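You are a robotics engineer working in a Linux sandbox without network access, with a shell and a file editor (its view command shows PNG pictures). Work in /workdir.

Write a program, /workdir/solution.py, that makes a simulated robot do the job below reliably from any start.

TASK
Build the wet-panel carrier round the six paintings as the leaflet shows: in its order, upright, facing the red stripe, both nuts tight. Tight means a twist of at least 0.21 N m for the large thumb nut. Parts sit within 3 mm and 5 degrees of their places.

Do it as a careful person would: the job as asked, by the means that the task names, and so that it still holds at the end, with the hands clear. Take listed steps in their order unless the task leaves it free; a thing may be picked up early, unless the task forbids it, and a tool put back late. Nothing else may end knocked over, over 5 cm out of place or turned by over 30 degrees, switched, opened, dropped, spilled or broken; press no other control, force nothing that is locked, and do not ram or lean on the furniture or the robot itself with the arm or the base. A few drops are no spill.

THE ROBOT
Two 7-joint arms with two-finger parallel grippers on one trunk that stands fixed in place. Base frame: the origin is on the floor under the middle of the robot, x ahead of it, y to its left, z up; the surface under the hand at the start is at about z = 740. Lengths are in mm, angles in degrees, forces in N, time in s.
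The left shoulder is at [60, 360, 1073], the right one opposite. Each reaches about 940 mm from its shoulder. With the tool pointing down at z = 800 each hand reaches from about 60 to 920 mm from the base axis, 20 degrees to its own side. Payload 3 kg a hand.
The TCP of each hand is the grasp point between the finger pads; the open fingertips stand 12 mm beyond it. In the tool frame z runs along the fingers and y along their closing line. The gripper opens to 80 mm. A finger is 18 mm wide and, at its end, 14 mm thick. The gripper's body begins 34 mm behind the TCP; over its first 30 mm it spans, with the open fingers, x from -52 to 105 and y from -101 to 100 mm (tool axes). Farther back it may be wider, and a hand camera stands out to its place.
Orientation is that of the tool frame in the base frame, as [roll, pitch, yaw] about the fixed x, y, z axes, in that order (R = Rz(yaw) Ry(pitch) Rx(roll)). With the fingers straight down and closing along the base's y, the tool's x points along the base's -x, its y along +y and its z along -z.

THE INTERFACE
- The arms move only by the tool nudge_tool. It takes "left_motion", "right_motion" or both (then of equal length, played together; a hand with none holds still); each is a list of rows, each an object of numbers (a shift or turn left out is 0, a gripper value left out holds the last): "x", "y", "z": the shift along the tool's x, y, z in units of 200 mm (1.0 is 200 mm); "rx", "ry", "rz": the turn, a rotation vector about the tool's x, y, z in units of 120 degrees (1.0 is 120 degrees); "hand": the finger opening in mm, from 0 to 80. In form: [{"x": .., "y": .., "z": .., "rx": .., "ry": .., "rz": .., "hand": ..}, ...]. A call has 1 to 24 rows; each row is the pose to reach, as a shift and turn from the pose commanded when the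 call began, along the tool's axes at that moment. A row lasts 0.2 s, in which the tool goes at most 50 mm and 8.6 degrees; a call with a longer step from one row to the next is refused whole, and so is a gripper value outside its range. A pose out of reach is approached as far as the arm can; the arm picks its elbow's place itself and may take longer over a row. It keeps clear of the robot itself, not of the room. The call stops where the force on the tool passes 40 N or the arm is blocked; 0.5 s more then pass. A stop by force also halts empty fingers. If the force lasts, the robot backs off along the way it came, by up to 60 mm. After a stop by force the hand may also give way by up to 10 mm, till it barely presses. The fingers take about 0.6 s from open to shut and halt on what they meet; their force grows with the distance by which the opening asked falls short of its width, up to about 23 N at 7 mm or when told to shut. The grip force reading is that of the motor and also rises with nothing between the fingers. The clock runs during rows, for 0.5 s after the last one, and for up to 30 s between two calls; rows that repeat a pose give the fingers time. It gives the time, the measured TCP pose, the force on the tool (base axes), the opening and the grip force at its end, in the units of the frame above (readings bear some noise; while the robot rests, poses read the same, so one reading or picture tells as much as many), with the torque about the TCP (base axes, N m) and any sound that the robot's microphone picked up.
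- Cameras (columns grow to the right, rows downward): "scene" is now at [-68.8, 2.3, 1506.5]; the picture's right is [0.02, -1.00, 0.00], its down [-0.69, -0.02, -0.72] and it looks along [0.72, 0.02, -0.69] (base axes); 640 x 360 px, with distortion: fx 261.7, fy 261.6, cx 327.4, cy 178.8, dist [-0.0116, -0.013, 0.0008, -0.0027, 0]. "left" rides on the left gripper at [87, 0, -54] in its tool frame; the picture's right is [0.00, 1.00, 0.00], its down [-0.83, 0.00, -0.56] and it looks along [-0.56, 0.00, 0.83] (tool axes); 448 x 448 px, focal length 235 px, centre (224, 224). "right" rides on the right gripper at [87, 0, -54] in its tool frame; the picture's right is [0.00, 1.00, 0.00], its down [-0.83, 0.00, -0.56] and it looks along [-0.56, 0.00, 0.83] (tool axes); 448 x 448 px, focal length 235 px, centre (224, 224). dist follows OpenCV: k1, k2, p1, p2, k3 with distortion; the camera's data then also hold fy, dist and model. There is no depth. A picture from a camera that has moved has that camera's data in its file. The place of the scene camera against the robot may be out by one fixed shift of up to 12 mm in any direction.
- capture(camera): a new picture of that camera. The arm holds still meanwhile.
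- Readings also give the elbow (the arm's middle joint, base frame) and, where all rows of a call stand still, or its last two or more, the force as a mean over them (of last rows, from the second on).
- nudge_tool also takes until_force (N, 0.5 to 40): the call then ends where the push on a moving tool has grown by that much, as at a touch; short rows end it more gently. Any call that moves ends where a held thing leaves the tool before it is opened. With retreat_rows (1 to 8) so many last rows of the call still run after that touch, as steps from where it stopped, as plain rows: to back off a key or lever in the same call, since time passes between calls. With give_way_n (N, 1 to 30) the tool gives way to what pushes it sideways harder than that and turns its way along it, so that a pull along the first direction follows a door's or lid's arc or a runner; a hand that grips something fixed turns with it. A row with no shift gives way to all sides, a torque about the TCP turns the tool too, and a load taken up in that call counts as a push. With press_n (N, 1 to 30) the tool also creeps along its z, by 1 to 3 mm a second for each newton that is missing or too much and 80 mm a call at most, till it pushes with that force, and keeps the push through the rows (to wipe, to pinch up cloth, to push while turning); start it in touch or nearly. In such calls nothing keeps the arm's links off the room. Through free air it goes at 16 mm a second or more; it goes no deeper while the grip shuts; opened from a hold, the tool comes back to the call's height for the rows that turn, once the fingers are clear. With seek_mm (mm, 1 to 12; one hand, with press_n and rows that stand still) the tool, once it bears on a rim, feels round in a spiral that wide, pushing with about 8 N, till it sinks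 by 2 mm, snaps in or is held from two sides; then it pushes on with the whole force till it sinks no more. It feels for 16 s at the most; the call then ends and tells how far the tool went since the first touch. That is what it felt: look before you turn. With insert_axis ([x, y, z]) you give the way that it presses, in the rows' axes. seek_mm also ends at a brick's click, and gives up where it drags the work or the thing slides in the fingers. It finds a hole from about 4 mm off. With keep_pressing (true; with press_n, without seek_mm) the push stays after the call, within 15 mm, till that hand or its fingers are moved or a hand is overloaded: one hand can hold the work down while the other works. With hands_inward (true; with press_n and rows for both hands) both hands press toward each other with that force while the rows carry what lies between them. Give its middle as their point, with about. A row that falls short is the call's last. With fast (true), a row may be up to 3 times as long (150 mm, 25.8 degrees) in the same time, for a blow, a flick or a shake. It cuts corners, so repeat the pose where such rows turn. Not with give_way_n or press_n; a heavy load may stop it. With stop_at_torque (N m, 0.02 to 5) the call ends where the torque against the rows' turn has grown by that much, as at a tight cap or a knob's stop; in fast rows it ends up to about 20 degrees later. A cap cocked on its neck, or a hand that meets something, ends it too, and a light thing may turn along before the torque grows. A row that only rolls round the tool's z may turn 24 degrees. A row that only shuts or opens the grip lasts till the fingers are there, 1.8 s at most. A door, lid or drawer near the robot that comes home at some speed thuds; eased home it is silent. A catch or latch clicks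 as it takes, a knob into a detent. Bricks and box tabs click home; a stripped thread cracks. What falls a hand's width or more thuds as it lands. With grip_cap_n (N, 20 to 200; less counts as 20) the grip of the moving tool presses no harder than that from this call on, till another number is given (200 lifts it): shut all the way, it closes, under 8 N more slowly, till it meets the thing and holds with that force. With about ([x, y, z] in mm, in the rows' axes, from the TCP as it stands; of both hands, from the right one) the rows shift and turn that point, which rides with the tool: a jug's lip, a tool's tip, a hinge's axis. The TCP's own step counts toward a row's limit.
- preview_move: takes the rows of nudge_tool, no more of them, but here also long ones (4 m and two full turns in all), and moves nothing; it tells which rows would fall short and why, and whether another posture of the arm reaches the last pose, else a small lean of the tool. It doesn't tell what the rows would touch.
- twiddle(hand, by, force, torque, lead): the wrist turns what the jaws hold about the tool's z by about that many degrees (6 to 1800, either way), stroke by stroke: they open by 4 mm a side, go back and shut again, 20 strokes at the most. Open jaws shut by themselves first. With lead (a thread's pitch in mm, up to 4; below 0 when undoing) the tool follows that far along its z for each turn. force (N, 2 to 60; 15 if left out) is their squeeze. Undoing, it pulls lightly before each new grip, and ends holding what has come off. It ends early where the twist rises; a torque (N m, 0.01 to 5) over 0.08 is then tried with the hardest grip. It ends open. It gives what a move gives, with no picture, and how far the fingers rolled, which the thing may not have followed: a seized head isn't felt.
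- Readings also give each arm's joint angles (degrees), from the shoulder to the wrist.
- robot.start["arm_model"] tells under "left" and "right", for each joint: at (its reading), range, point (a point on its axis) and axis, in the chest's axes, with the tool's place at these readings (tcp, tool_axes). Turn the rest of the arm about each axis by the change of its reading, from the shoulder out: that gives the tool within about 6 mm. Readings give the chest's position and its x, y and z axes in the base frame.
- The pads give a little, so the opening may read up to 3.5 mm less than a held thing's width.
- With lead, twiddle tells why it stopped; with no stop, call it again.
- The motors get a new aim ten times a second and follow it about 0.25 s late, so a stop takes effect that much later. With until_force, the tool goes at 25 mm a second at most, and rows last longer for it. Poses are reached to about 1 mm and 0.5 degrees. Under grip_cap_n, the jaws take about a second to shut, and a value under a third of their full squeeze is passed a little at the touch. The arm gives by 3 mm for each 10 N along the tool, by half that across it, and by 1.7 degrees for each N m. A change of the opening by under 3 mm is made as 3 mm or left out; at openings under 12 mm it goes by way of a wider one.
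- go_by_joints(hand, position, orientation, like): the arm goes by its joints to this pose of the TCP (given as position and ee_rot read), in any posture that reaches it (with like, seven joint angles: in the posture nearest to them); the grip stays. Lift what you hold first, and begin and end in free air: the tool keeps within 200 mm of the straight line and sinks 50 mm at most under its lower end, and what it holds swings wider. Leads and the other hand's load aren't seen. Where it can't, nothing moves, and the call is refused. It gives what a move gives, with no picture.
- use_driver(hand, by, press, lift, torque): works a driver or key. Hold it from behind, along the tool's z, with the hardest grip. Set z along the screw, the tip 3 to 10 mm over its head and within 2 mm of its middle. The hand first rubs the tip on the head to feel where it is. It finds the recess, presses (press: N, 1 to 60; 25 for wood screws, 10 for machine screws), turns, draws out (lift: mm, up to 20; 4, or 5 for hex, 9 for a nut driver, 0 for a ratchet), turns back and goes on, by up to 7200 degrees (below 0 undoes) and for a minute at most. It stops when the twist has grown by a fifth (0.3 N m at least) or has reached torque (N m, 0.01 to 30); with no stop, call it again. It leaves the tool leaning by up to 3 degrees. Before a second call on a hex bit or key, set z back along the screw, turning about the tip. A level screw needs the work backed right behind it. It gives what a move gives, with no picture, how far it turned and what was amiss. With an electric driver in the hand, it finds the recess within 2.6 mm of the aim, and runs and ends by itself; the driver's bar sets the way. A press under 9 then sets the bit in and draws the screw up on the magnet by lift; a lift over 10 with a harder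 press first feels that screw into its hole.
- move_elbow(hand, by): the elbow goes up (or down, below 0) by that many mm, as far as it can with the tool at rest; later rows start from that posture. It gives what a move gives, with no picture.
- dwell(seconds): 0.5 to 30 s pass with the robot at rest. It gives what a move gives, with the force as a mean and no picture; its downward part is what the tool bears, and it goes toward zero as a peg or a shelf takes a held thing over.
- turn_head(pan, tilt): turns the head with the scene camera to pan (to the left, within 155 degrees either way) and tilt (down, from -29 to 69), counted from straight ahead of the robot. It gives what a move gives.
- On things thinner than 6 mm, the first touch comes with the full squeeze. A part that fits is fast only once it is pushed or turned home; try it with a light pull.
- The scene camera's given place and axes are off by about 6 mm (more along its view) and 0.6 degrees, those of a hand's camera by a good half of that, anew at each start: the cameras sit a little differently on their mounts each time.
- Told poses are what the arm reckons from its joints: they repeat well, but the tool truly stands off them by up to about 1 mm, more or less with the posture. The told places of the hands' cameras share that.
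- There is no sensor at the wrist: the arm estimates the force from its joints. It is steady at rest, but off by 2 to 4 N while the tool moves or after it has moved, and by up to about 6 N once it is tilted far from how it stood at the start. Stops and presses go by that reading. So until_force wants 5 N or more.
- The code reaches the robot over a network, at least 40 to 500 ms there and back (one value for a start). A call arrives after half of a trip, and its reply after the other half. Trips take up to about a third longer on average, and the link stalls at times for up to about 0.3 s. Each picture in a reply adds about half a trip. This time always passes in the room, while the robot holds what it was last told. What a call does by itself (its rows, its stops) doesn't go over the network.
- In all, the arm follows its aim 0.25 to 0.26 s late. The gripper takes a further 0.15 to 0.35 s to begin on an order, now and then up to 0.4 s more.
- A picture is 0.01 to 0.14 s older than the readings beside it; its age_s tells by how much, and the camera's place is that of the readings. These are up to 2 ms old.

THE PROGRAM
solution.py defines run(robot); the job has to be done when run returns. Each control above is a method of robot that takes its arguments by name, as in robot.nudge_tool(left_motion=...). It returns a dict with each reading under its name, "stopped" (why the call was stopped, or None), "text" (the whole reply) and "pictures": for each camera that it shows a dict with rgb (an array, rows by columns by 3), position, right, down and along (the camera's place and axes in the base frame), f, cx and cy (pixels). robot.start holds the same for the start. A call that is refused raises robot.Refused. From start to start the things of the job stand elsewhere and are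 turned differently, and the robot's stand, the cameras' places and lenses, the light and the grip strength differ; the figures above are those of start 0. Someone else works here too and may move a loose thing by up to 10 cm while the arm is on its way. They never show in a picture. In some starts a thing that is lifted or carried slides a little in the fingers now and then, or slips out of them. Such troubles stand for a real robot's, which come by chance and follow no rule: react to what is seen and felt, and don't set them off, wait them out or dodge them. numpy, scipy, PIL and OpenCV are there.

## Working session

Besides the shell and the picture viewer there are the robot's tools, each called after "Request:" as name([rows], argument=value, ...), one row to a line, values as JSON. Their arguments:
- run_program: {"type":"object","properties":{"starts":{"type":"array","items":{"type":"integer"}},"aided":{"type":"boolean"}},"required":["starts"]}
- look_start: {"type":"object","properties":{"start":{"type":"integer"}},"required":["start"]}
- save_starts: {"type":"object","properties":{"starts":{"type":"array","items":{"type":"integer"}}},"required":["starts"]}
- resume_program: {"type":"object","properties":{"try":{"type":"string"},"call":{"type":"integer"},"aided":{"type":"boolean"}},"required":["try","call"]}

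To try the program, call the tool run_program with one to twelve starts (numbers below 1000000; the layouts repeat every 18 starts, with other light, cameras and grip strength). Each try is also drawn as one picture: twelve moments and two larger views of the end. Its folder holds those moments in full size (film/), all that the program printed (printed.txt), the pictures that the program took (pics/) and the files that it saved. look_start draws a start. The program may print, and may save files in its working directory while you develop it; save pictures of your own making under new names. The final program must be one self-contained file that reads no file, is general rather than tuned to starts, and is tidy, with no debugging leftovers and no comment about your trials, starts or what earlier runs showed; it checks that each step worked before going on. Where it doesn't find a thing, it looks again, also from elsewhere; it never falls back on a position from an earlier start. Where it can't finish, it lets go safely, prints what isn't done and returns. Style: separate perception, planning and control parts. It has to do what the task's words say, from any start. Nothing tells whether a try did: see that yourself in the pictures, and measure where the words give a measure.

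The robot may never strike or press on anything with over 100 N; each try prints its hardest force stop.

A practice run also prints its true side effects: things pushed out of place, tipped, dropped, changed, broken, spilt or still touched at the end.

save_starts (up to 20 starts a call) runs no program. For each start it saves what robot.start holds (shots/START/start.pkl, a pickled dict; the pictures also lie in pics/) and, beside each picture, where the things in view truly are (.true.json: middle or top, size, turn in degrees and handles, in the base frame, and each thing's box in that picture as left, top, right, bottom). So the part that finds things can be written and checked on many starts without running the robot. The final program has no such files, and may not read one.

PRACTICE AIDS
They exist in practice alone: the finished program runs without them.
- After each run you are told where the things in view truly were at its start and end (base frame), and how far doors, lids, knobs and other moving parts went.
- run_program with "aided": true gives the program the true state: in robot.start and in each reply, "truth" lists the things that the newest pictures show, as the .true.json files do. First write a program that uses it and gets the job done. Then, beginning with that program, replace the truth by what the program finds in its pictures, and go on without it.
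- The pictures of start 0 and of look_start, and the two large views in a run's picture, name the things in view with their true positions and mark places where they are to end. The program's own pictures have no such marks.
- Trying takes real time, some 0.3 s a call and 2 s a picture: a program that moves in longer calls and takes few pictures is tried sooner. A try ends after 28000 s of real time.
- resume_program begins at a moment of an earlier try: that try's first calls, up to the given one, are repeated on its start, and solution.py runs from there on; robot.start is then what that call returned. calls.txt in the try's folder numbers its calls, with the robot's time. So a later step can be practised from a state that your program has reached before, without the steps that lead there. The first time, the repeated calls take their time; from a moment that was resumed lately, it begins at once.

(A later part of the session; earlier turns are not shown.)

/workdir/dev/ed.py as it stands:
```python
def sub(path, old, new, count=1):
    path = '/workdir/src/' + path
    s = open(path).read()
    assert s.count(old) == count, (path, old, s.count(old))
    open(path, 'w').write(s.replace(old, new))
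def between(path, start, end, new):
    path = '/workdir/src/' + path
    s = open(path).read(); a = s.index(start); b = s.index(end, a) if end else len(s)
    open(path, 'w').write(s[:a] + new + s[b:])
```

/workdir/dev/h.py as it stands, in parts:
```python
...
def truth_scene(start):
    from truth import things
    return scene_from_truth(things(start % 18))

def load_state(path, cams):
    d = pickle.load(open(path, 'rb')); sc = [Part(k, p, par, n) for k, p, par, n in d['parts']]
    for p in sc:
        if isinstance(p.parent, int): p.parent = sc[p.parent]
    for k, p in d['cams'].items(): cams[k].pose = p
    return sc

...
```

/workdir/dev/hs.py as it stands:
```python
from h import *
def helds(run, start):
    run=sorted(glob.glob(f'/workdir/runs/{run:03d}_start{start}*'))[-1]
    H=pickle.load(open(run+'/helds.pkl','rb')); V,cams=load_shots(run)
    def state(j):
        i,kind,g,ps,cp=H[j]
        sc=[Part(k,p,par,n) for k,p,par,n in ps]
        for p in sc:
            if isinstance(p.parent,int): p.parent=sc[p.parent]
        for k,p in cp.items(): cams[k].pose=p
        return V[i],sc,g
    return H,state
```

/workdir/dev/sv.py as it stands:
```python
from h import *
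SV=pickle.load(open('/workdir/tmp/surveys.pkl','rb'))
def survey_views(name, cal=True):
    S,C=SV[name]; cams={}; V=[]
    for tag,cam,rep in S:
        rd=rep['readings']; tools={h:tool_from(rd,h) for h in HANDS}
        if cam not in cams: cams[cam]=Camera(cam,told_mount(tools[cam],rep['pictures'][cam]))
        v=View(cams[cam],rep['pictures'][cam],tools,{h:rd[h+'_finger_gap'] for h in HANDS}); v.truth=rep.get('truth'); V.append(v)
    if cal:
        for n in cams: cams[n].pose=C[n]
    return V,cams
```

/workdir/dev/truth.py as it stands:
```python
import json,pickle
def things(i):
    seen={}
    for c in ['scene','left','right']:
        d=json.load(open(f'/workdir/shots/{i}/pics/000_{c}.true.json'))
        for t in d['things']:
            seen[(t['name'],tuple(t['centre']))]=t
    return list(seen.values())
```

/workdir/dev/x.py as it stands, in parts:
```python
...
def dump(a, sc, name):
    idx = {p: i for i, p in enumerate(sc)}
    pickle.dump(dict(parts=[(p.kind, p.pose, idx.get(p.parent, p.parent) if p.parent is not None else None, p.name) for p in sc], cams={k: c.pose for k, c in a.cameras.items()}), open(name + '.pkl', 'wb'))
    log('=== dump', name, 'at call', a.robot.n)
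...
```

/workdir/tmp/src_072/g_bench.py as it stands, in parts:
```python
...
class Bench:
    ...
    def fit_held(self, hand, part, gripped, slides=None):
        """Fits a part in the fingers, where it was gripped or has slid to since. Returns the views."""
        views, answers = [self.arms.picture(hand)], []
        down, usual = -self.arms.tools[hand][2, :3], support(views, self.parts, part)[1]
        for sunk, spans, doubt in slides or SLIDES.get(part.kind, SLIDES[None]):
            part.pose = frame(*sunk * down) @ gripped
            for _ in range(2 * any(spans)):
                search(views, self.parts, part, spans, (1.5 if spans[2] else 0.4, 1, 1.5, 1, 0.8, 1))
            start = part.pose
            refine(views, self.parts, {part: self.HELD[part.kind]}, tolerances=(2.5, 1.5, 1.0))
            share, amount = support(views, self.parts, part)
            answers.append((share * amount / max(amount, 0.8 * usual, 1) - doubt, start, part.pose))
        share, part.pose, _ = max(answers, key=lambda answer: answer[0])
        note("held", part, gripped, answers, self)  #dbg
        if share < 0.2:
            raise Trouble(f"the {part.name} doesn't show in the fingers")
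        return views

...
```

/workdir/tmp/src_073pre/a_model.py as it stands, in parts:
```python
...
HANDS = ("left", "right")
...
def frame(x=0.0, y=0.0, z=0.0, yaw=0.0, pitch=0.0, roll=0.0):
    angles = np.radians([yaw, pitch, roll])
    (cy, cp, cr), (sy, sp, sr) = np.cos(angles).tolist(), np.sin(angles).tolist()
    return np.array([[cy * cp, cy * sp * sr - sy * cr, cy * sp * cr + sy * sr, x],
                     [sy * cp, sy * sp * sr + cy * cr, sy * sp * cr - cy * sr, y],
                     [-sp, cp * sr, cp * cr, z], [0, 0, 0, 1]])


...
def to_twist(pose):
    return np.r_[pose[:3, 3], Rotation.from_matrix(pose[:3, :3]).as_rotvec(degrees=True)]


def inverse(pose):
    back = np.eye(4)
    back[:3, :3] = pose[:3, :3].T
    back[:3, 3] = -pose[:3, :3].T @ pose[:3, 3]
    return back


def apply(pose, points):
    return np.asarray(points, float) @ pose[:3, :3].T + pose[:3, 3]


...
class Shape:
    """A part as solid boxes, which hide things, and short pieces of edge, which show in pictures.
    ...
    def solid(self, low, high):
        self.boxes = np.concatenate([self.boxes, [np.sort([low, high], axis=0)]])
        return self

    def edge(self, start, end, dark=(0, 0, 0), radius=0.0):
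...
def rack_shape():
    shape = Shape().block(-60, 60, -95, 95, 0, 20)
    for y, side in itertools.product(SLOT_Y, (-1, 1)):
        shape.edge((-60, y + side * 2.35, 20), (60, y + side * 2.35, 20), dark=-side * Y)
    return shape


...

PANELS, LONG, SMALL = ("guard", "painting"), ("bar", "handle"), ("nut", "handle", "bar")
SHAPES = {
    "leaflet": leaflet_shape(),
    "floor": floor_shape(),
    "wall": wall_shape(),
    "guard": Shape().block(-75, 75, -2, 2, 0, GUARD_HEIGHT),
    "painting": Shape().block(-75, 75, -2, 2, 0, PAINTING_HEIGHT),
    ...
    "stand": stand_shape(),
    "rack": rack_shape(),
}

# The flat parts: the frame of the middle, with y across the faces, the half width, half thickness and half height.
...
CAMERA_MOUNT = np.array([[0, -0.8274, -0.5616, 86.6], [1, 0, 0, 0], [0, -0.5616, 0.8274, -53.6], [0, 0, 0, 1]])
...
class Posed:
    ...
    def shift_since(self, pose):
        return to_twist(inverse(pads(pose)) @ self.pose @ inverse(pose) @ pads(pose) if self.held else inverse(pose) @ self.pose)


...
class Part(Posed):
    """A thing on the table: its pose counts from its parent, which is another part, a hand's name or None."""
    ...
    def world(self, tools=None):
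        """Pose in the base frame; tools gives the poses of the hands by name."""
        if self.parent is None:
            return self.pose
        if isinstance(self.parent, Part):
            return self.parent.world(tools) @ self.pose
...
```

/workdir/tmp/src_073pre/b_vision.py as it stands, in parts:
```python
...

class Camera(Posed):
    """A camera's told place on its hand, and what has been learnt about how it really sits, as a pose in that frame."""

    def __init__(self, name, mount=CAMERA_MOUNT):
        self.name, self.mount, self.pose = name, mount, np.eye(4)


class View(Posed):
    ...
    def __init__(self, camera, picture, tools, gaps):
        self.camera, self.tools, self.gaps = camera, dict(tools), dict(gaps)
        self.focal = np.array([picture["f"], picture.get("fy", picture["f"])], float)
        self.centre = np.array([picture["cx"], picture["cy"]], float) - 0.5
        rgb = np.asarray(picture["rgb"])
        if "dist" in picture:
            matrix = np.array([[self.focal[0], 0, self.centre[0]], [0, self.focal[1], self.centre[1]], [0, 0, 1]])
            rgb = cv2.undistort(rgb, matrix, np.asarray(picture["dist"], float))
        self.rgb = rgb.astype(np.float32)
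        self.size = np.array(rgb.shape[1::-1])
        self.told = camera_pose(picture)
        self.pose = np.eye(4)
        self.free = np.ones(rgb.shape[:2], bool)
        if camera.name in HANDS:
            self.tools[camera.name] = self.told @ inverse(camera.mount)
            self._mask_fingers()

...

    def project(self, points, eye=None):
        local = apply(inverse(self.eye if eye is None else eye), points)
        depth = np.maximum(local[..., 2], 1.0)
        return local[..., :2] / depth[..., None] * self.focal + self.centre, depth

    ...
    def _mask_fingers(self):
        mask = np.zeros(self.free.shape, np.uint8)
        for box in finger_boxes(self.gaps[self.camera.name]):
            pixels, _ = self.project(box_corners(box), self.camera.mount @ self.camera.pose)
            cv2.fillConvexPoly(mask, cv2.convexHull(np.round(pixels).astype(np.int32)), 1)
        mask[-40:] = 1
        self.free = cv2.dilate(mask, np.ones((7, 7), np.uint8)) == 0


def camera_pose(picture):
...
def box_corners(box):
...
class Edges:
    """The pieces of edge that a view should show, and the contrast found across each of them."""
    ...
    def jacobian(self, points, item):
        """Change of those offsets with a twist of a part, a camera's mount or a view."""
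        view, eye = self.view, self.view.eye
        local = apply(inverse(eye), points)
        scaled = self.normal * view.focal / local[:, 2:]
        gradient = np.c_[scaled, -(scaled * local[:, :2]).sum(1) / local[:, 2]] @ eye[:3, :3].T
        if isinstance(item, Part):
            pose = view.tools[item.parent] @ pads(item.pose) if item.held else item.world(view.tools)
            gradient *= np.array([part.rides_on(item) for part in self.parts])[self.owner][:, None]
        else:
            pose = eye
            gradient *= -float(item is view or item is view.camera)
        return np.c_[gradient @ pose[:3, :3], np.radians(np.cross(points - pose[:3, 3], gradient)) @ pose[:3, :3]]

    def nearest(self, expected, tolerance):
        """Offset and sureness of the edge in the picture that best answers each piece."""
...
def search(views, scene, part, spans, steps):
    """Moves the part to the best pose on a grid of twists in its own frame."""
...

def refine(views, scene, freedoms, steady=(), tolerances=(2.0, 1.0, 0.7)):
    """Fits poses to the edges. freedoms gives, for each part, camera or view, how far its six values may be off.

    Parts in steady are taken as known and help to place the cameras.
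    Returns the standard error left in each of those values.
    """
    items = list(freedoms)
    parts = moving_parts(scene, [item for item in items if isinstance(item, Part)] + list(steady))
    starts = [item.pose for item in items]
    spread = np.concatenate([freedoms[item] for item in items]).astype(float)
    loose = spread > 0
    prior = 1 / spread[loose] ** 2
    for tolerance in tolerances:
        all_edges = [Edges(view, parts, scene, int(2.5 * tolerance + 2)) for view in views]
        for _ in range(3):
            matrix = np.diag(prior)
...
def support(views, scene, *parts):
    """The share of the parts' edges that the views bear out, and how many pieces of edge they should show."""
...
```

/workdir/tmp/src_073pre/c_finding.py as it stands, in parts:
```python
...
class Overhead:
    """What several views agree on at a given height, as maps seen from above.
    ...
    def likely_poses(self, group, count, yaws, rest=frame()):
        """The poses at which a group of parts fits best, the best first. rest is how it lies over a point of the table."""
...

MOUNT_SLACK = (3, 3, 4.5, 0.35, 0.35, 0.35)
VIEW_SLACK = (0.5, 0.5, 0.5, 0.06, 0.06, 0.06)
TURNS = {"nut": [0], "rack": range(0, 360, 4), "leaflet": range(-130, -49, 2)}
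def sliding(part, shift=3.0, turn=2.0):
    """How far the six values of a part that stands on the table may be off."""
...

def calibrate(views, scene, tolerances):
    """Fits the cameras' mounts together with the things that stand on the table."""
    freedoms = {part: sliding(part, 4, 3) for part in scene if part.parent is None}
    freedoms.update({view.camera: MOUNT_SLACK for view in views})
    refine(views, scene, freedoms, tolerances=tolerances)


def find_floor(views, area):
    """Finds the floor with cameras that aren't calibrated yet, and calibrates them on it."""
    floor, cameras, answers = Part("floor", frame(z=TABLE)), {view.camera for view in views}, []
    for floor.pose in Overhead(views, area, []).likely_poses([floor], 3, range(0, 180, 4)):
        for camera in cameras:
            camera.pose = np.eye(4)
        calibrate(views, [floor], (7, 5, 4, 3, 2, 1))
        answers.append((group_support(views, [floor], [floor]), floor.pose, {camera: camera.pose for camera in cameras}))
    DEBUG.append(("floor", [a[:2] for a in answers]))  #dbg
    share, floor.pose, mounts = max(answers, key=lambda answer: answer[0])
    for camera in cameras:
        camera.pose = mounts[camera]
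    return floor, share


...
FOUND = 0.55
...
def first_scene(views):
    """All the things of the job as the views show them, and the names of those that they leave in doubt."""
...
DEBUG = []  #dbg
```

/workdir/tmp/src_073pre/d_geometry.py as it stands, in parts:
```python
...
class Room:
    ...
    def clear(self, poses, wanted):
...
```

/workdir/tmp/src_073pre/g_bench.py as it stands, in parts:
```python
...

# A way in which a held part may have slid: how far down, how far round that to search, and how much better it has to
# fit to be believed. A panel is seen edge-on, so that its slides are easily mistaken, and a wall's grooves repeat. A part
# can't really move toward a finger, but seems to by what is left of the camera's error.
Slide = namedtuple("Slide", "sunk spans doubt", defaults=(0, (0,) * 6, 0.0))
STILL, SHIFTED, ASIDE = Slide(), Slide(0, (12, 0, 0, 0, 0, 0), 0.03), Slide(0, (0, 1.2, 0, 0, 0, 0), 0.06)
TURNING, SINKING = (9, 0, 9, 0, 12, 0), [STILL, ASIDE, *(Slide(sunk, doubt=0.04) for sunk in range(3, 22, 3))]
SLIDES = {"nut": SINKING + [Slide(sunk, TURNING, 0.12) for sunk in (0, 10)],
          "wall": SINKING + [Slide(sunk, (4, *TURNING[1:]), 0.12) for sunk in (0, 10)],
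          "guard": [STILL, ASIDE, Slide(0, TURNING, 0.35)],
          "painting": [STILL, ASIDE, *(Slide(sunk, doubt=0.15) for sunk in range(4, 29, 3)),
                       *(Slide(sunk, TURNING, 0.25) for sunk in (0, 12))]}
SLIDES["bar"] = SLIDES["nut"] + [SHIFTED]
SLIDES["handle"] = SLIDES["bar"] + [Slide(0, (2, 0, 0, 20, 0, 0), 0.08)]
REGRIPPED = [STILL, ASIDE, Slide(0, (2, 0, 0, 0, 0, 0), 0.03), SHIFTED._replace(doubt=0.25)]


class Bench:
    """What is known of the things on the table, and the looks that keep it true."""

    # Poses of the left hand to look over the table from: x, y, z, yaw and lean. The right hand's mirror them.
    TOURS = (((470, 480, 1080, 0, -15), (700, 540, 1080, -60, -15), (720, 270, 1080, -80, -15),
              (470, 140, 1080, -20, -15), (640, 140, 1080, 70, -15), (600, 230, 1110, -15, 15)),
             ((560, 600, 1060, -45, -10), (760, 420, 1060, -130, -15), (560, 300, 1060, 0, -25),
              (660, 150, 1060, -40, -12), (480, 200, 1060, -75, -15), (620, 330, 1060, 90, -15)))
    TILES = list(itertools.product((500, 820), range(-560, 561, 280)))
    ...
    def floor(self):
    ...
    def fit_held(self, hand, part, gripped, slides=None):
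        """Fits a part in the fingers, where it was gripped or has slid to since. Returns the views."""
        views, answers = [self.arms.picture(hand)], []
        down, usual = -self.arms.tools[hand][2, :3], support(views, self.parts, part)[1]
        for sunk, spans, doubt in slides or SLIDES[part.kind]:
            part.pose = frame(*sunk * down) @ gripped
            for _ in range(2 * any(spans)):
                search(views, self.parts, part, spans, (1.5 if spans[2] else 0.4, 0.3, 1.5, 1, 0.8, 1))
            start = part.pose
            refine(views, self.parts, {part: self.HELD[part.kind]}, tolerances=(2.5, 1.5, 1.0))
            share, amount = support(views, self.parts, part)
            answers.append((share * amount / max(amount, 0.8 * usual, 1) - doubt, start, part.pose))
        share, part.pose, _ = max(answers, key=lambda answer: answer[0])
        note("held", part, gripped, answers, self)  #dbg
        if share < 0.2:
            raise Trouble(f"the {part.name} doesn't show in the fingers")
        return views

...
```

```bash
cd /workdir/dev; python - <<'E'
from ed import *
sub('a_model.py','''PANELS, LONG, SMALL =''','''def fingertips_shape():
    """The dark pads of the wide open fingers and the light strips that bear them, in the tool frame."""
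    shape = Shape()
    for side in (-1, 1):
        inner, back, outer = side * 41.0, side * 49.4, side * 54.0
        shape.edge((9, back, -4.5), (9, back, 8.5), dark=-side * Y).edge((9, outer, -4.5), (9, outer, 8.5))
        shape.edge((-8, back, -5.6), (8, back, -5.6), dark=-side * Y).edge((-9, inner, -5.6), (-9, back - side, -5.6))
        shape.edge((9, inner, 9.5), (9, outer - side, 9.5))
    return shape


PANELS, LONG, SMALL =''')
sub('a_model.py','''    "rack": rack_shape(),
''','''    "rack": rack_shape(),
    "fingertips": fingertips_shape(),
''')
sub('b_vision.py','''"""A camera's told place on its hand, and what has been learnt about how it really sits, as a pose in that frame."""''',
 '''"""A camera's told place on its hand, and what has been learnt about how it really sits, as a pose in the tool frame."""''')
between('b_vision.py','''        self.told = camera_pose(picture)''','''    def project(self''','''        self.tool = self.tools[camera.name] = camera_pose(picture) @ inverse(camera.mount)
        self.pose = np.eye(4)
        self._mask_fingers()

    @property
    def eye(self):
        """The camera's pose: as told, with the mount's correction and this picture's own."""
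        return self.tool @ self.camera.pose @ self.camera.mount @ self.pose

''')
sub('b_vision.py','''        mask = np.zeros(self.free.shape, np.uint8)''','''        mask = np.zeros(self.rgb.shape[:2], np.uint8)''')
sub('b_vision.py','''self.project(box_corners(box), self.camera.mount @ self.camera.pose)''','''self.project(box_corners(box), self.camera.pose @ self.camera.mount)''')
sub('b_vision.py','''            pose = eye
''','''            pose = eye if item is view else view.tool @ view.camera.pose
''')
sub('b_vision.py','''def refine(views, scene, freedoms, steady=(), tolerances''','''def refine(views, scene, freedoms, tolerances''')
sub('b_vision.py','''    Parts in steady are taken as known and help to place the cameras.
''','')
sub('b_vision.py','''if isinstance(item, Part)] + list(steady))''','''if isinstance(item, Part)])''')
E
grep -n "\.told\|errors\b\|= refine" ../src/*.py | cut -c1-160; sed -n '/^class View/,/def project/p' ../src/b_vision.py
```

```text
../src/b_vision.py:252:    errors = np.zeros(len(spread))
../src/b_vision.py:253:    errors[loose] = np.sqrt(np.diag(np.linalg.inv(matrix)))
../src/b_vision.py:254:    return dict(zip(items, errors.reshape(-1, 6)))
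../src/g_bench.py:179:        """Fits a held part together with the thing that it is to go on, so that the camera's errors cancel."""
class View(Posed):
    """One picture, with the state of both hands at its time."""

    def __init__(self, camera, picture, tools, gaps):
        self.camera, self.tools, self.gaps = camera, dict(tools), dict(gaps)
        self.focal = np.array([picture["f"], picture.get("fy", picture["f"])], float)
        self.centre = np.array([picture["cx"], picture["cy"]], float) - 0.5
        rgb = np.asarray(picture["rgb"])
        if "dist" in picture:
            matrix = np.array([[self.focal[0], 0, self.centre[0]], [0, self.focal[1], self.centre[1]], [0, 0, 1]])
            rgb = cv2.undistort(rgb, matrix, np.asarray(picture["dist"], float))
        self.rgb = rgb.astype(np.float32)
        self.size = np.array(rgb.shape[1::-1])
        self.tool = self.tools[camera.name] = camera_pose(picture) @ inverse(camera.mount)
        self.pose = np.eye(4)
        self._mask_fingers()

    @property
    def eye(self):
        """The camera's pose: as told, with the mount's correction and this picture's own."""
        return self.tool @ self.camera.pose @ self.camera.mount @ self.pose

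    def project(self, points, eye=None):
```

```bash
cd /workdir/dev; python - <<'E'
from ed import *
sub('a_model.py','''        shape.edge((9, inner, 9.5), (9, outer - side, 9.5))
''','''        shape.edge((9, inner, 9.5), (9, outer - side, 9.5)).solid((-9, inner, -5.6), (9, outer, 9.5))
''')
sub('b_vision.py','''    """Fits poses to the edges. freedoms gives, for each part, camera or view, how far its six values may be off.

    Returns the standard error left in each of those values.
    """
''','''    """Fits poses to the edges. freedoms gives, for each part, camera or view, how far its six values may be off."""
''')
sub('b_vision.py','''    errors = np.zeros(len(spread))
    errors[loose] = np.sqrt(np.diag(np.linalg.inv(matrix)))
    return dict(zip(items, errors.reshape(-1, 6)))
''','')
sub('c_finding.py','''def calibrate(views, scene, tolerances):
    """Fits the cameras' mounts together with the things that stand on the table."""''','''def place_camera(camera, views):
    """Finds where a camera sits on its hand from the wide open fingers. That leaves it free only to swing about them."""
    own, tips = [copy.copy(view) for view in views if view.camera is camera], Part("fingertips", np.eye(4), camera.name)
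    for view in own:
        view.free = np.ones_like(view.free)
    camera.pose = np.eye(4)
    for span, step in ((12, 1.0), (2, 0.4)):
        search(own, [tips], tips, (span, span, span, 0, 0, 0), [step] * 6)
    refine(own, [tips], {tips: (2, 2, 2, 0.05, 0.05, 0.05)})
    camera.share = support(own, [tips], tips)[0]  #dbg
    camera.pose = inverse(tips.pose)


def calibrate(views, scene, tolerances):
    """Fits the cameras' mounts together with the things that stand on the table."""''')
E
python - <<'E'
import re
s=open('/workdir/dev/h.py').read()
s=s.replace("for k, p in d['cams'].items(): cams[k].pose = p","for k, p in d['cams'].items(): cams[k].pose = newcal(p, path)")
s+='''
def newcal(p, path='/runs/072_'):
    return CAMERA_MOUNT @ p @ inverse(CAMERA_MOUNT) if int(path.split('/runs/')[1][:3]) <= 72 else p
'''
open('/workdir/dev/h.py','w').write(s)
s=open('/workdir/dev/hs.py').read().replace("cams[k].pose=p","cams[k].pose=newcal(p,run)"); open('/workdir/dev/hs.py','w').write(s)
s=open('/workdir/dev/sv.py').read().replace("cams[n].pose=C[n]","cams[n].pose=newcal(C[n])"); open('/workdir/dev/sv.py','w').write(s)
E
cat > t169.py <<'E'
from sv import *
import time
R=[];OFF=[]
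for name in SV:
    V,cams=survey_views(name); row=[]
    for hand in HANDS:
        c=cams[hand]; old=c.pose; t=time.time(); place_camera(c,V); d=(old-c.pose)[:3,3]; R.append(d); row+=[round(c.share,2),d]
        tips=Part('fingertips',np.eye(4),hand); o=[]
        for v in V:
            if v.camera is c:
                v.free[:]=True; e=Edges(v,[tips],[tips],3); f,s=e.nearest(np.zeros(len(e.pixel)),1.0)
                if len(f)==len(tips.shape.pieces): o.append(np.where(s>.5,f,np.nan))
        OFF+=o
    print(name[4:],*row,'%.1fs'%(time.time()-t))
print(np.median(R,0),np.mean(R,0),np.std(R,0)); OFF=np.array(OFF); print(OFF.shape)
for p,n,m,s,q in zip(tips.shape.pieces,e.normal,np.nanmedian(OFF,0),np.nanstd(OFF,0),np.mean(np.isfinite(OFF),0)): print(p[:3],n,'%.2f %.2f %.2f'%(m,s,q))
E
OMP_NUM_THREADS=1 python t169.py
```

```text
start209 0.62 [0.18 0.36 0.7 ] 0.67 [-0.25  0.24  0.18] 0.1s
start221 0.66 [-0.06  0.21  1.13] 0.65 [-0.86  0.95  0.59] 0.1s
start222 0.62 [-0.55  0.05  0.79] 0.66 [-0.22  0.43  0.03] 0.1s
start223 0.63 [-0.54 -0.48  1.16] 0.61 [-0.12 -0.56  0.73] 0.1s
start224 0.68 [0.17 0.29 0.43] 0.66 [-0.34  0.32 -0.34] 0.1s
start225 0.69 [ 0.51 -0.02  0.96] 0.67 [0.14 0.17 0.36] 0.1s
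start226 0.62 [-0.74  0.08  1.03] 0.66 [ 0.59 -0.34 -0.78] 0.1s
start228 0.64 [-0.19  0.28  0.76] 0.57 [-1.1   0.6   0.57] 0.1s
start229 0.6 [-0.42 -0.31  1.54] 0.67 [ 0.11 -0.21  0.72] 0.1s
start230 0.61 [0.1  0.46 0.93] 0.61 [-0.55  0.13  0.37] 0.1s
start231 0.63 [-0.3   0.48  1.19] 0.62 [-0.59  0.56  0.85] 0.1s
start227 0.59 [ 0.88 -0.46  1.46] 0.68 [ 0.43 -1.06  0.34] 0.1s
start232 0.65 [ 0.09 -0.23  0.89] 0.64 [ 0.27 -0.52  0.92] 0.1s
start233 0.64 [0.11 0.34 0.75] 0.61 [-0.73  0.07  0.3 ] 0.1s
start234 0.64 [ 0.42  0.81 -0.16] 0.71 [0.12 0.14 0.96] 0.1s
start235 0.66 [ 0.03 -0.11  1.23] 0.64 [ 0.41 -0.21  0.48] 0.1s
start236 0.63 [ 0.01 -0.05  0.85] 0.64 [-0.24 -0.28  0.07] 0.1s
start237 0.63 [-0.04 -0.04  0.92] 0.65 [-0.4   0.44  0.69] 0.1s
start238 0.68 [-0.5  -0.15  0.81] 0.6 [ 0.35 -0.18  1.24] 0.1s
start239 0.61 [0.43 0.45 1.27] 0.62 [-0.98  1.01  0.4 ] 0.1s
start240 0.6 [-0.76 -0.21  1.04] 0.62 [-0.59  1.01  0.68] 0.1s
start241 0.7 [-0.03 -0.57  0.54] 0.63 [-0.03 -0.84  0.18] 0.1s
start242 0.66 [0.04 0.19 0.64] 0.64 [-0.42  0.26  0.9 ] 0.1s
[-0.05  0.11  0.74] [-0.13  0.08  0.68] [0.44 0.46 0.46]
(276, 18)
[  9.   -49.4   -1.25] [-0.87 -0.49] 0.01 0.16 1.00
[  9.   -49.4    5.25] [-0.87 -0.49] -0.08 0.13 1.00
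[  9.   -54.    -1.25] [-0.85 -0.52] 0.83 0.41 0.97
[  9.   -54.     5.25] [-0.85 -0.52] 0.68 0.41 0.94
[ -4.  -49.4  -5.6] [-0.86  0.51] -1.40 0.75 1.00
[  4.  -49.4  -5.6] [-0.86  0.51] -1.44 0.85 1.00
[ -9.  -44.7  -5.6] [-0.  1.] 0.35 0.72 0.98
[  9.  -44.    9.5] [-0.  1.] 0.82 0.85 0.99
[  9.  -50.    9.5] [-0.  1.] 0.62 0.81 0.97
[ 9.   49.4  -1.25] [-0.9   0.44] -0.02 0.18 1.00
[ 9.   49.4   5.25] [-0.9   0.44] 0.09 0.13 1.00
[ 9.   54.   -1.25] [-0.88  0.47] -0.92 0.52 0.89
[ 9.   54.    5.25] [-0.88  0.47] -0.72 0.48 0.91
[-4.  49.4 -5.6] [-0.89 -0.46] 1.41 0.65 1.00
[ 4.  49.4 -5.6] [-0.89 -0.46] 1.41 0.74 1.00
[-9.  44.7 -5.6] [ 0. -1.] -0.11 0.68 0.98
[ 9.  44.   9.5] [ 0. -1.] -0.86 0.71 0.99
[ 9.  50.   9.5] [ 0. -1.] -0.54 0.78 0.95
```

```bash
cd /workdir/dev; cat > t170.py <<'E'
from sv import *
import h as hh
def shape(back,outer,shank,top,tip):
    s=Shape()
    for side in (-1,1):
        s.edge((9,side*back,top+1),(9,side*back,tip-1),dark=-side*Y).edge((9,side*outer,top+1),(9,side*outer,tip-1))
        s.edge((-8,side*shank,top),(8,side*shank,top),dark=-side*Y).edge((-9,side*41,top),(-9,side*48,top))
        s.edge((9,side*41,tip),(9,side*53,tip)).solid((-9,side*41,top),(9,side*outer,tip))
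    return s
D=[survey_views(n) for n in SV]; OLD=[{h:c[h].pose for h in HANDS} for V,c in D]
p=np.array([49.4,53.7,48.8,-5.6,9.2])
for it in range(5):
    SHAPES['fingertips']=shape(*p); R=[];A=[];B=[];SH=[]
    for (V,cams),old in zip(D,OLD):
        for hand in HANDS:
            c=cams[hand]; place_camera(c,V); R.append((old[hand]-c.pose)[:3,3]); SH.append(c.share); own=c.pose
            for v in V:
                if v.camera is c:
                    v.free[:]=True; tips=Part('fingertips',np.eye(4),hand); e=Edges(v,[tips],[tips],3); f,s=e.nearest(np.zeros(len(e.pixel)),1.0)
                    if len(f)!=18: continue
                    J=np.array([((v.project(apply(v.tool,shape(*(p+.1*d)).pieces[:,:3]))[0]-e.pixel)*e.normal).sum(1)/.1 for d in np.eye(5)]).T
                    m=(s>.5)&(abs(f)<1.5); A+=list(J[m]); B+=list(f[m])
    R=np.array(R); print(p,'share %.2f min %.2f'%(np.mean(SH),min(SH)),'mean',R.mean(0),'std',R.std(0),'left',R[::2].mean(0),'right',R[1::2].mean(0))
    p+=np.linalg.lstsq(np.array(A),np.array(B),rcond=None)[0]
    p[3:]+=R.mean(0)[2]-0.0
E
OMP_NUM_THREADS=1 python t170.py
```

```text
[49.4 53.7 48.8 -5.6  9.2] share 0.75 min 0.63 mean [-0.13  0.07  0.59] std [0.4  0.47 0.4 ] left [-0.05  0.06  0.85] right [-0.21  0.08  0.32]
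[49.39 54.18 48.7  -5.09  9.74] share 0.88 min 0.71 mean [-0.07  0.07 -0.02] std [0.42 0.45 0.4 ] left [0.01 0.07 0.25] right [-0.15  0.07 -0.29]
[49.35 54.32 48.66 -5.12  9.68] share 0.89 min 0.72 mean [-0.07  0.07 -0.01] std [0.41 0.46 0.4 ] left [0.02 0.07 0.26] right [-0.16  0.07 -0.28]
[49.35 54.33 48.66 -5.12  9.67] share 0.89 min 0.72 mean [-0.07  0.07 -0.01] std [0.41 0.46 0.4 ] left [0.02 0.07 0.26] right [-0.16  0.07 -0.28]
[49.35 54.33 48.66 -5.13  9.66] share 0.89 min 0.72 mean [-0.07  0.07 -0.01] std [0.41 0.46 0.4 ] left [0.02 0.07 0.26] right [-0.16  0.07 -0.28]
```

```bash
cd /workdir/dev; python - <<'E'
from ed import *
between('a_model.py','def fingertips_shape():','PANELS, LONG, SMALL =','''def fingertips_shape():
    """The dark pads of the wide open fingers and the light strips that bear them, in the tool frame."""
    shape, top, tip = Shape(), -5.1, 9.7
    for side in (-1, 1):
        inner, shank, back, outer = side * np.array([41.0, 48.7, 49.35, 54.3])
        shape.edge((9, back, top + 1), (9, back, tip - 1), dark=-side * Y).edge((9, outer, top + 1), (9, outer, tip - 1))
        shape.edge((-8, shank, top), (8, shank, top), dark=-side * Y).edge((-9, inner, top), (-9, shank - side, top))
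        shape.edge((9, inner, tip), (9, outer - side, tip)).solid((-9, inner, top), (9, outer, tip))
    return shape


''')
between('c_finding.py','def place_camera(camera, views):','def calibrate(','''def place_camera(camera, views):
    """Finds where a camera sits on its hand from the wide open fingers. That leaves it free only to swing about them."""
    own, tips = [copy.copy(view) for view in views if view.camera is camera], Part("fingertips", np.eye(4), camera.name)
    for view in own:
        view.free = np.ones_like(view.free)
    camera.pose, camera.slack = np.eye(4), MOUNT_SLACK
    for span, step in ((12, 1.0), (2, 0.4)):
        search(own, [tips], tips, (span, span, span, 0, 0, 0), [step] * 6)
    refine(own, [tips], {tips: (2, 2, 2, 0.05, 0.05, 0.05)})
    if support(own, [tips], tips)[0] > FOUND:
        camera.pose, camera.slack = inverse(tips.pose), (0, 0, 0, *MOUNT_SLACK[3:])


''')
sub('c_finding.py','''    freedoms.update({view.camera: MOUNT_SLACK for view in views})''','''    freedoms.update({view.camera: view.camera.slack for view in views})''')
sub('c_finding.py','MOUNT_SLACK = (3, 3, 4.5, 0.35, 0.35, 0.35)\n','')
sub('b_vision.py','class Camera(Posed):','''MOUNT_SLACK = (3.5, 3, 4, 0.35, 0.35, 0.35)


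class Camera(Posed):''')
sub('b_vision.py','''self.name, self.mount, self.pose = name, mount, np.eye(4)''','''self.name, self.mount, self.pose, self.slack = name, mount, np.eye(4), MOUNT_SLACK''')
sub('c_finding.py','''        for camera in cameras:
            camera.pose = np.eye(4)
        calibrate(views, [floor], (7, 5, 4, 3, 2, 1))''','''        for camera in cameras:
            camera.pose = placed[camera]
        calibrate(views, [floor], (7, 5, 4, 3, 2, 1))''')
sub('c_finding.py','''    for floor.pose in Overhead(views, area, []).likely_poses([floor], 3''','''    for camera in cameras:
        place_camera(camera, views)
    placed = {camera: camera.pose for camera in cameras}
    for floor.pose in Overhead(views, area, []).likely_poses([floor], 3''')
E
grep -n "^FOUND\|FOUND =" ../src/*.py; cat > t171.py <<'E'
from sv import *
import time
from truth import things
out={}
for name in list(SV)[int(sys.argv[1])::2]:
    V,cams=survey_views(name,False); t=time.time(); DEBUG.clear()
    parts,doubts=first_scene(V); T=truth_scene(int(name.split('start')[1]))
    d=[min([np.linalg.norm((p.world()-q.pose)[:2,3]) for p in parts if p.kind==q.kind],default=999) for q in T]
    new=support(V,parts,*[p for p in parts if p.kind!='leaflet'])[0]; out[name]={h:cams[h].pose for h in HANDS}
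    V2,c2=survey_views(name); refine(V2,parts,{p:sliding(p) for p in parts if p.parent is None}); old=support(V2,parts,*[p for p in parts if p.kind!='leaflet'])[0]
    d2=[min([np.linalg.norm((p.world()-q.pose)[:2,3]) for p in parts if p.kind==q.kind],default=999) for q in T]
    print(name[4:],doubts,'err %.2f (old %.2f) worst %.1f'%(np.mean(d),np.mean(d2),max(d)),'support %.3f (old %.3f)'%(new,old),[to_twist(cams[h].pose)[3:] for h in HANDS],'%.0fs'%(time.time()-t),flush=True)
pickle.dump(out,open(f'/workdir/tmp/newcal{sys.argv[1]}.pkl','wb'))
E
export OMP_NUM_THREADS=1 OPENBLAS_NUM_THREADS=1; (timeout 550 python t171.py 0 & timeout 550 python t171.py 1; wait) | sed 's/array//g'
```

```text
../src/c_finding.py:281:FOUND = 0.55
start209 [] err 0.63 (old 0.63) worst 1.2 support 0.815 (old 0.816) [([-0.03,  0.04,  0.09]), ([-0.02, -0.24, -0.1 ])] 48s
start221 [] err 1.10 (old 1.07) worst 1.9 support 0.847 (old 0.856) [([-0.03,  0.14,  0.25]), ([0.11, 0.11, 0.01])] 50s
start222 [] err 1.08 (old 1.08) worst 2.1 support 0.865 (old 0.868) [([-0.25,  0.04, -0.1 ]), ([-0.13,  0.05,  0.06])] 50s
start223 [] err 1.07 (old 1.07) worst 1.8 support 0.855 (old 0.859) [([-0.08,  0.07, -0.05]), ([ 0.12,  0.2 , -0.03])] 54s
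start224 [] err 0.49 (old 0.53) worst 0.9 support 0.857 (old 0.859) [([-0.04,  0.45, -0.33]), ([ 0.1 , -0.07, -0.14])] 55s
start225 [] err 1.07 (old 1.09) worst 1.8 support 0.898 (old 0.900) [([-0.02, -0.41,  0.18]), ([ 0.15, -0.39,  0.11])] 51s
start226 [] err 1.25 (old 1.17) worst 1.7 support 0.793 (old 0.801) [([ 0.05, -0.22,  0.08]), ([-0.23,  0.01,  0.07])] 59s
start228 [] err 0.98 (old 1.05) worst 1.5 support 0.802 (old 0.806) [([-0.19,  0.03, -0.11]), ([-0.46,  0.23,  0.15])] 65s
start229 [] err 0.58 (old 0.58) worst 1.4 support 0.760 (old 0.765) [([-0.22,  0.19,  0.12]), ([-0.02, -0.01,  0.06])] 50s
start230 [] err 0.77 (old 0.74) worst 1.0 support 0.838 (old 0.842) [([0.01, 0.32, 0.17]), ([ 0.24, -0.15, -0.19])] 59s
start231 [] err 1.05 (old 1.12) worst 1.6 support 0.849 (old 0.853) [([ 0.04,  0.41, -0.29]), ([-0.17,  0.24, -0.09])] 58s
start227 [] err 1.51 (old 1.67) worst 2.7 support 0.759 (old 0.768) [([-0.23, -0.11, -0.31]), ([ 0.05,  0.04, -0.02])] 77s
start232 [] err 1.10 (old 1.15) worst 1.7 support 0.854 (old 0.855) [([-0.4 , -0.09,  0.19]), ([-0.09,  0.  , -0.43])] 48s
start233 [] err 0.56 (old 0.58) worst 0.9 support 0.795 (old 0.799) [([0.01, 0.32, 0.12]), ([-0.21, -0.09,  0.14])] 50s
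start234 [] err 0.91 (old 1.01) worst 1.7 support 0.809 (old 0.814) [([-0.09,  0.66,  0.23]), ([0.05, 0.3 , 0.19])] 66s
start235 [] err 1.41 (old 1.44) worst 2.3 support 0.807 (old 0.813) [([-0.02,  0.22,  0.28]), ([-0.33, -0.09, -0.06])] 68s
start236 [] err 0.92 (old 0.94) worst 1.5 support 0.821 (old 0.822) [([ 0.21, -0.08, -0.02]), ([ 0.05,  0.05, -0.47])] 52s
start237 [] err 0.60 (old 0.68) worst 1.4 support 0.797 (old 0.801) [([0.11, 0.15, 0.08]), ([-0.03,  0.05,  0.17])] 51s
```

```bash
cd /workdir/dev; cat > t172.py <<'E'
from hs import *
from sv import survey_views, SV
from truth import things
res={}
for name in list(SV)[int(sys.argv[1])::2]:
    a=(int(name[:3]),int(name.split('start')[1]))
    V,cams=survey_views(name); sc=truth_scene(a[1]); refine(V,sc,{p:sliding(p) for p in sc}); 
    for c in cams.values(): place_camera(c,V)
    calibrate(V,sc,(5,3,2,1)); new={h:cams[h].pose for h in HANDS}
    H,state=helds(*a)
    for j,hh in enumerate(H):
        v,sc,g=state(j); p=[p for p in sc if p.held][0]; row=[]
        for cal in (v.camera.pose,new[v.camera.name]):
            v.camera.pose=cal; p.pose=g; s0=support([v],sc,p)[0]
            refine([v],sc,{p:Bench.HELD[p.kind]},tolerances=(2.5,1.5,1.0))
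            row+=[s0,support([v],sc,p)[0],*p.shift_since(g)[:3]]
        res.setdefault(p.kind,[]).append(row)
for k,R in res.items():
    R=np.array(R); print(k,len(R),'old',R[:,:2].mean(0),'p10',np.percentile(R[:,1],10).round(2),'rms',np.sqrt((R[:,2:5]**2).mean(0)),'mean',R[:,2:5].mean(0),'| new',R[:,5:7].mean(0),'p10',np.percentile(R[:,6],10).round(2),'rms',np.sqrt((R[:,7:]**2).mean(0)),'mean',R[:,7:].mean(0))
E
export OMP_NUM_THREADS=1 OPENBLAS_NUM_THREADS=1; (timeout 550 python t172.py 0 & timeout 550 python t172.py 1; wait) | sed 's/array//g'
```

```text
nut 78 old [0.36 0.87] p10 0.67 rms [0.61 0.22 0.31] mean [0.36 0.02 0.12] | new [0.5 0.9] p10 0.83 rms [0.54 0.08 0.24] mean [0.33 0.01 0.04]
wall 147 old [0.26 0.61] p10 0.41 rms [0.48 0.27 0.68] mean [-0.22  0.08  0.25] | new [0.38 0.63] p10 0.53 rms [0.36 0.09 0.61] mean [-0.12  0.03  0.27]
guard 141 old [0.54 0.8 ] p10 0.62 rms [0.03 0.35 0.02] mean [-0.    0.02  0.  ] | new [0.69 0.81] p10 0.66 rms [0.03 0.14 0.02] mean [-0.01  0.03  0.  ]
painting 271 old [0.47 0.87] p10 0.76 rms [0.36 0.28 0.61] mean [ 0.03 -0.01  0.09] | new [0.68 0.91] p10 0.83 rms [0.57 0.11 0.58] mean [0.04 0.01 0.32]
bar 58 old [0.42 0.88] p10 0.77 rms [0.33 0.48 0.58] mean [ 0.05 -0.04  0.47] | new [0.48 0.88] p10 0.79 rms [0.49 0.1  0.63] mean [0.03 0.04 0.48]
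handle 53 old [0.65 0.92] p10 0.87 rms [0.42 0.22 0.62] mean [ 0.01 -0.08  0.11] | new [0.68 0.92] p10 0.88 rms [0.5  0.11 0.63] mean [-0.06 -0.   -0.21]
bar 77 old [0.46 0.84] p10 0.74 rms [0.47 0.27 0.7 ] mean [-0.11  0.05  0.46] | new [0.53 0.83] p10 0.7 rms [0.53 0.12 0.69] mean [-0.15  0.01  0.48]
wall 134 old [0.32 0.66] p10 0.53 rms [0.56 0.29 0.7 ] mean [0.07 0.   0.24] | new [0.41 0.66] p10 0.55 rms [0.49 0.16 0.67] mean [0.01 0.03 0.3 ]
guard 146 old [0.62 0.83] p10 0.7 rms [0.03 0.3  0.02] mean [0.01 0.1  0.01] | new [0.72 0.83] p10 0.7 rms [0.03 0.16 0.02] mean [-0.    0.01  0.01]
painting 307 old [0.55 0.86] p10 0.75 rms [0.48 0.22 0.68] mean [0.11 0.05 0.33] | new [0.7  0.89] p10 0.78 rms [0.57 0.11 0.67] mean [0.16 0.01 0.4 ]
handle 60 old [0.58 0.88] p10 0.81 rms [0.56 0.24 0.97] mean [0.11 0.13 0.11] | new [0.64 0.89] p10 0.8 rms [0.58 0.13 0.92] mean [0.16 0.09 0.03]
nut 78 old [0.45 0.84] p10 0.7 rms [0.56 0.22 0.26] mean [0.42 0.07 0.07] | new [0.41 0.87] p10 0.77 rms [0.68 0.07 0.25] mean [0.53 0.01 0.1 ]
```

```bash
cd /workdir/dev; python - <<'E'
from ed import *
between('g_bench.py','# A way in which a held part may have slid','class Bench:','''# A way in which a held part may have slid: how far down, how far round that to search, and how much better it has to
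# fit to be believed. A panel is seen edge-on, so that its slides are easily mistaken, and a wall's grooves repeat.
Slide = namedtuple("Slide", "sunk spans doubt", defaults=(0, (0,) * 6, 0.0))
STILL, SHIFTED, TURNING = Slide(), Slide(0, (12, 0, 0, 0, 0, 0), 0.03), (9, 0, 9, 0, 12, 0)
SINKING = [STILL, *(Slide(sunk, doubt=0.04) for sunk in range(3, 22, 3))]
SLIDES = {"nut": SINKING + [Slide(sunk, TURNING, 0.12) for sunk in (0, 10)],
          "wall": SINKING + [Slide(sunk, (4, *TURNING[1:]), 0.12) for sunk in (0, 10)],
          "guard": [STILL, Slide(0, TURNING, 0.35)],
          "painting": [STILL, *(Slide(sunk, doubt=0.15) for sunk in range(4, 29, 3)), *(Slide(sunk, TURNING, 0.25) for sunk in (0, 12))]}
SLIDES["bar"] = SLIDES["nut"] + [SHIFTED]
SLIDES["handle"] = SLIDES["bar"] + [Slide(0, (2, 0, 0, 20, 0, 0), 0.08)]
REGRIPPED = [STILL, Slide(0, (2, 0, 0, 0, 0, 0), 0.03), SHIFTED._replace(doubt=0.25)]


''')
sub('g_bench.py','(1.5 if spans[2] else 0.4, 0.3, 1.5, 1, 0.8, 1)','(1.5 if spans[2] else 0.4, 1, 1.5, 1, 0.8, 1)')
E
cat final.py | head -40; cd ..; dev/mk.sh dev/y.py dev/nofasten.py; python -c "import solution"; cp -r src tmp/src_073
```

```text
"""builds the clean solution.py from src"""
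import glob, re, ast, collections, py_compile
text = ''.join(open(f).read() for f in sorted(glob.glob('/workdir/src/[a-z]_*.py')))
text = '\n'.join(l for l in text.split('\n') if not l.rstrip().endswith('#dbg'))
text = re.sub(r'\n{4,}', '\n\n\n', text).rstrip() + '\n'
assert 'note(' not in text and 'DEBUG' not in text
open('/workdir/solution.py', 'w').write(text); py_compile.compile('/workdir/solution.py', doraise=True)
tree = ast.parse(text); used = collections.Counter(); defined = []
for n in ast.walk(tree):
    if isinstance(n, ast.Name) and isinstance(n.ctx, ast.Load): used[n.id] += 1
    if isinstance(n, ast.Attribute) and isinstance(n.ctx, ast.Load): used[n.attr] += 1
    if isinstance(n, (ast.FunctionDef, ast.ClassDef)): defined.append(n.name)
    if isinstance(n, ast.alias): defined.append((n.asname or n.name))
    if isinstance(n, ast.Name) and isinstance(n.ctx, ast.Store): defined.append(n.id)
    if isinstance(n, ast.Attribute) and isinstance(n.ctx, ast.Store): defined.append(n.attr)
    if isinstance(n, ast.arg): defined.append(n.arg)
print('unused:', sorted({d for d in defined if not used[d] and not d.startswith('_')}))
import builtins
print('undefined:', sorted({n.id for n in ast.walk(tree) if isinstance(n, ast.Name) and n.id not in defined and not hasattr(builtins, n.id)}))
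print(text.count('\n'), 'lines; longest', max(map(len, text.split('\n'))))
```

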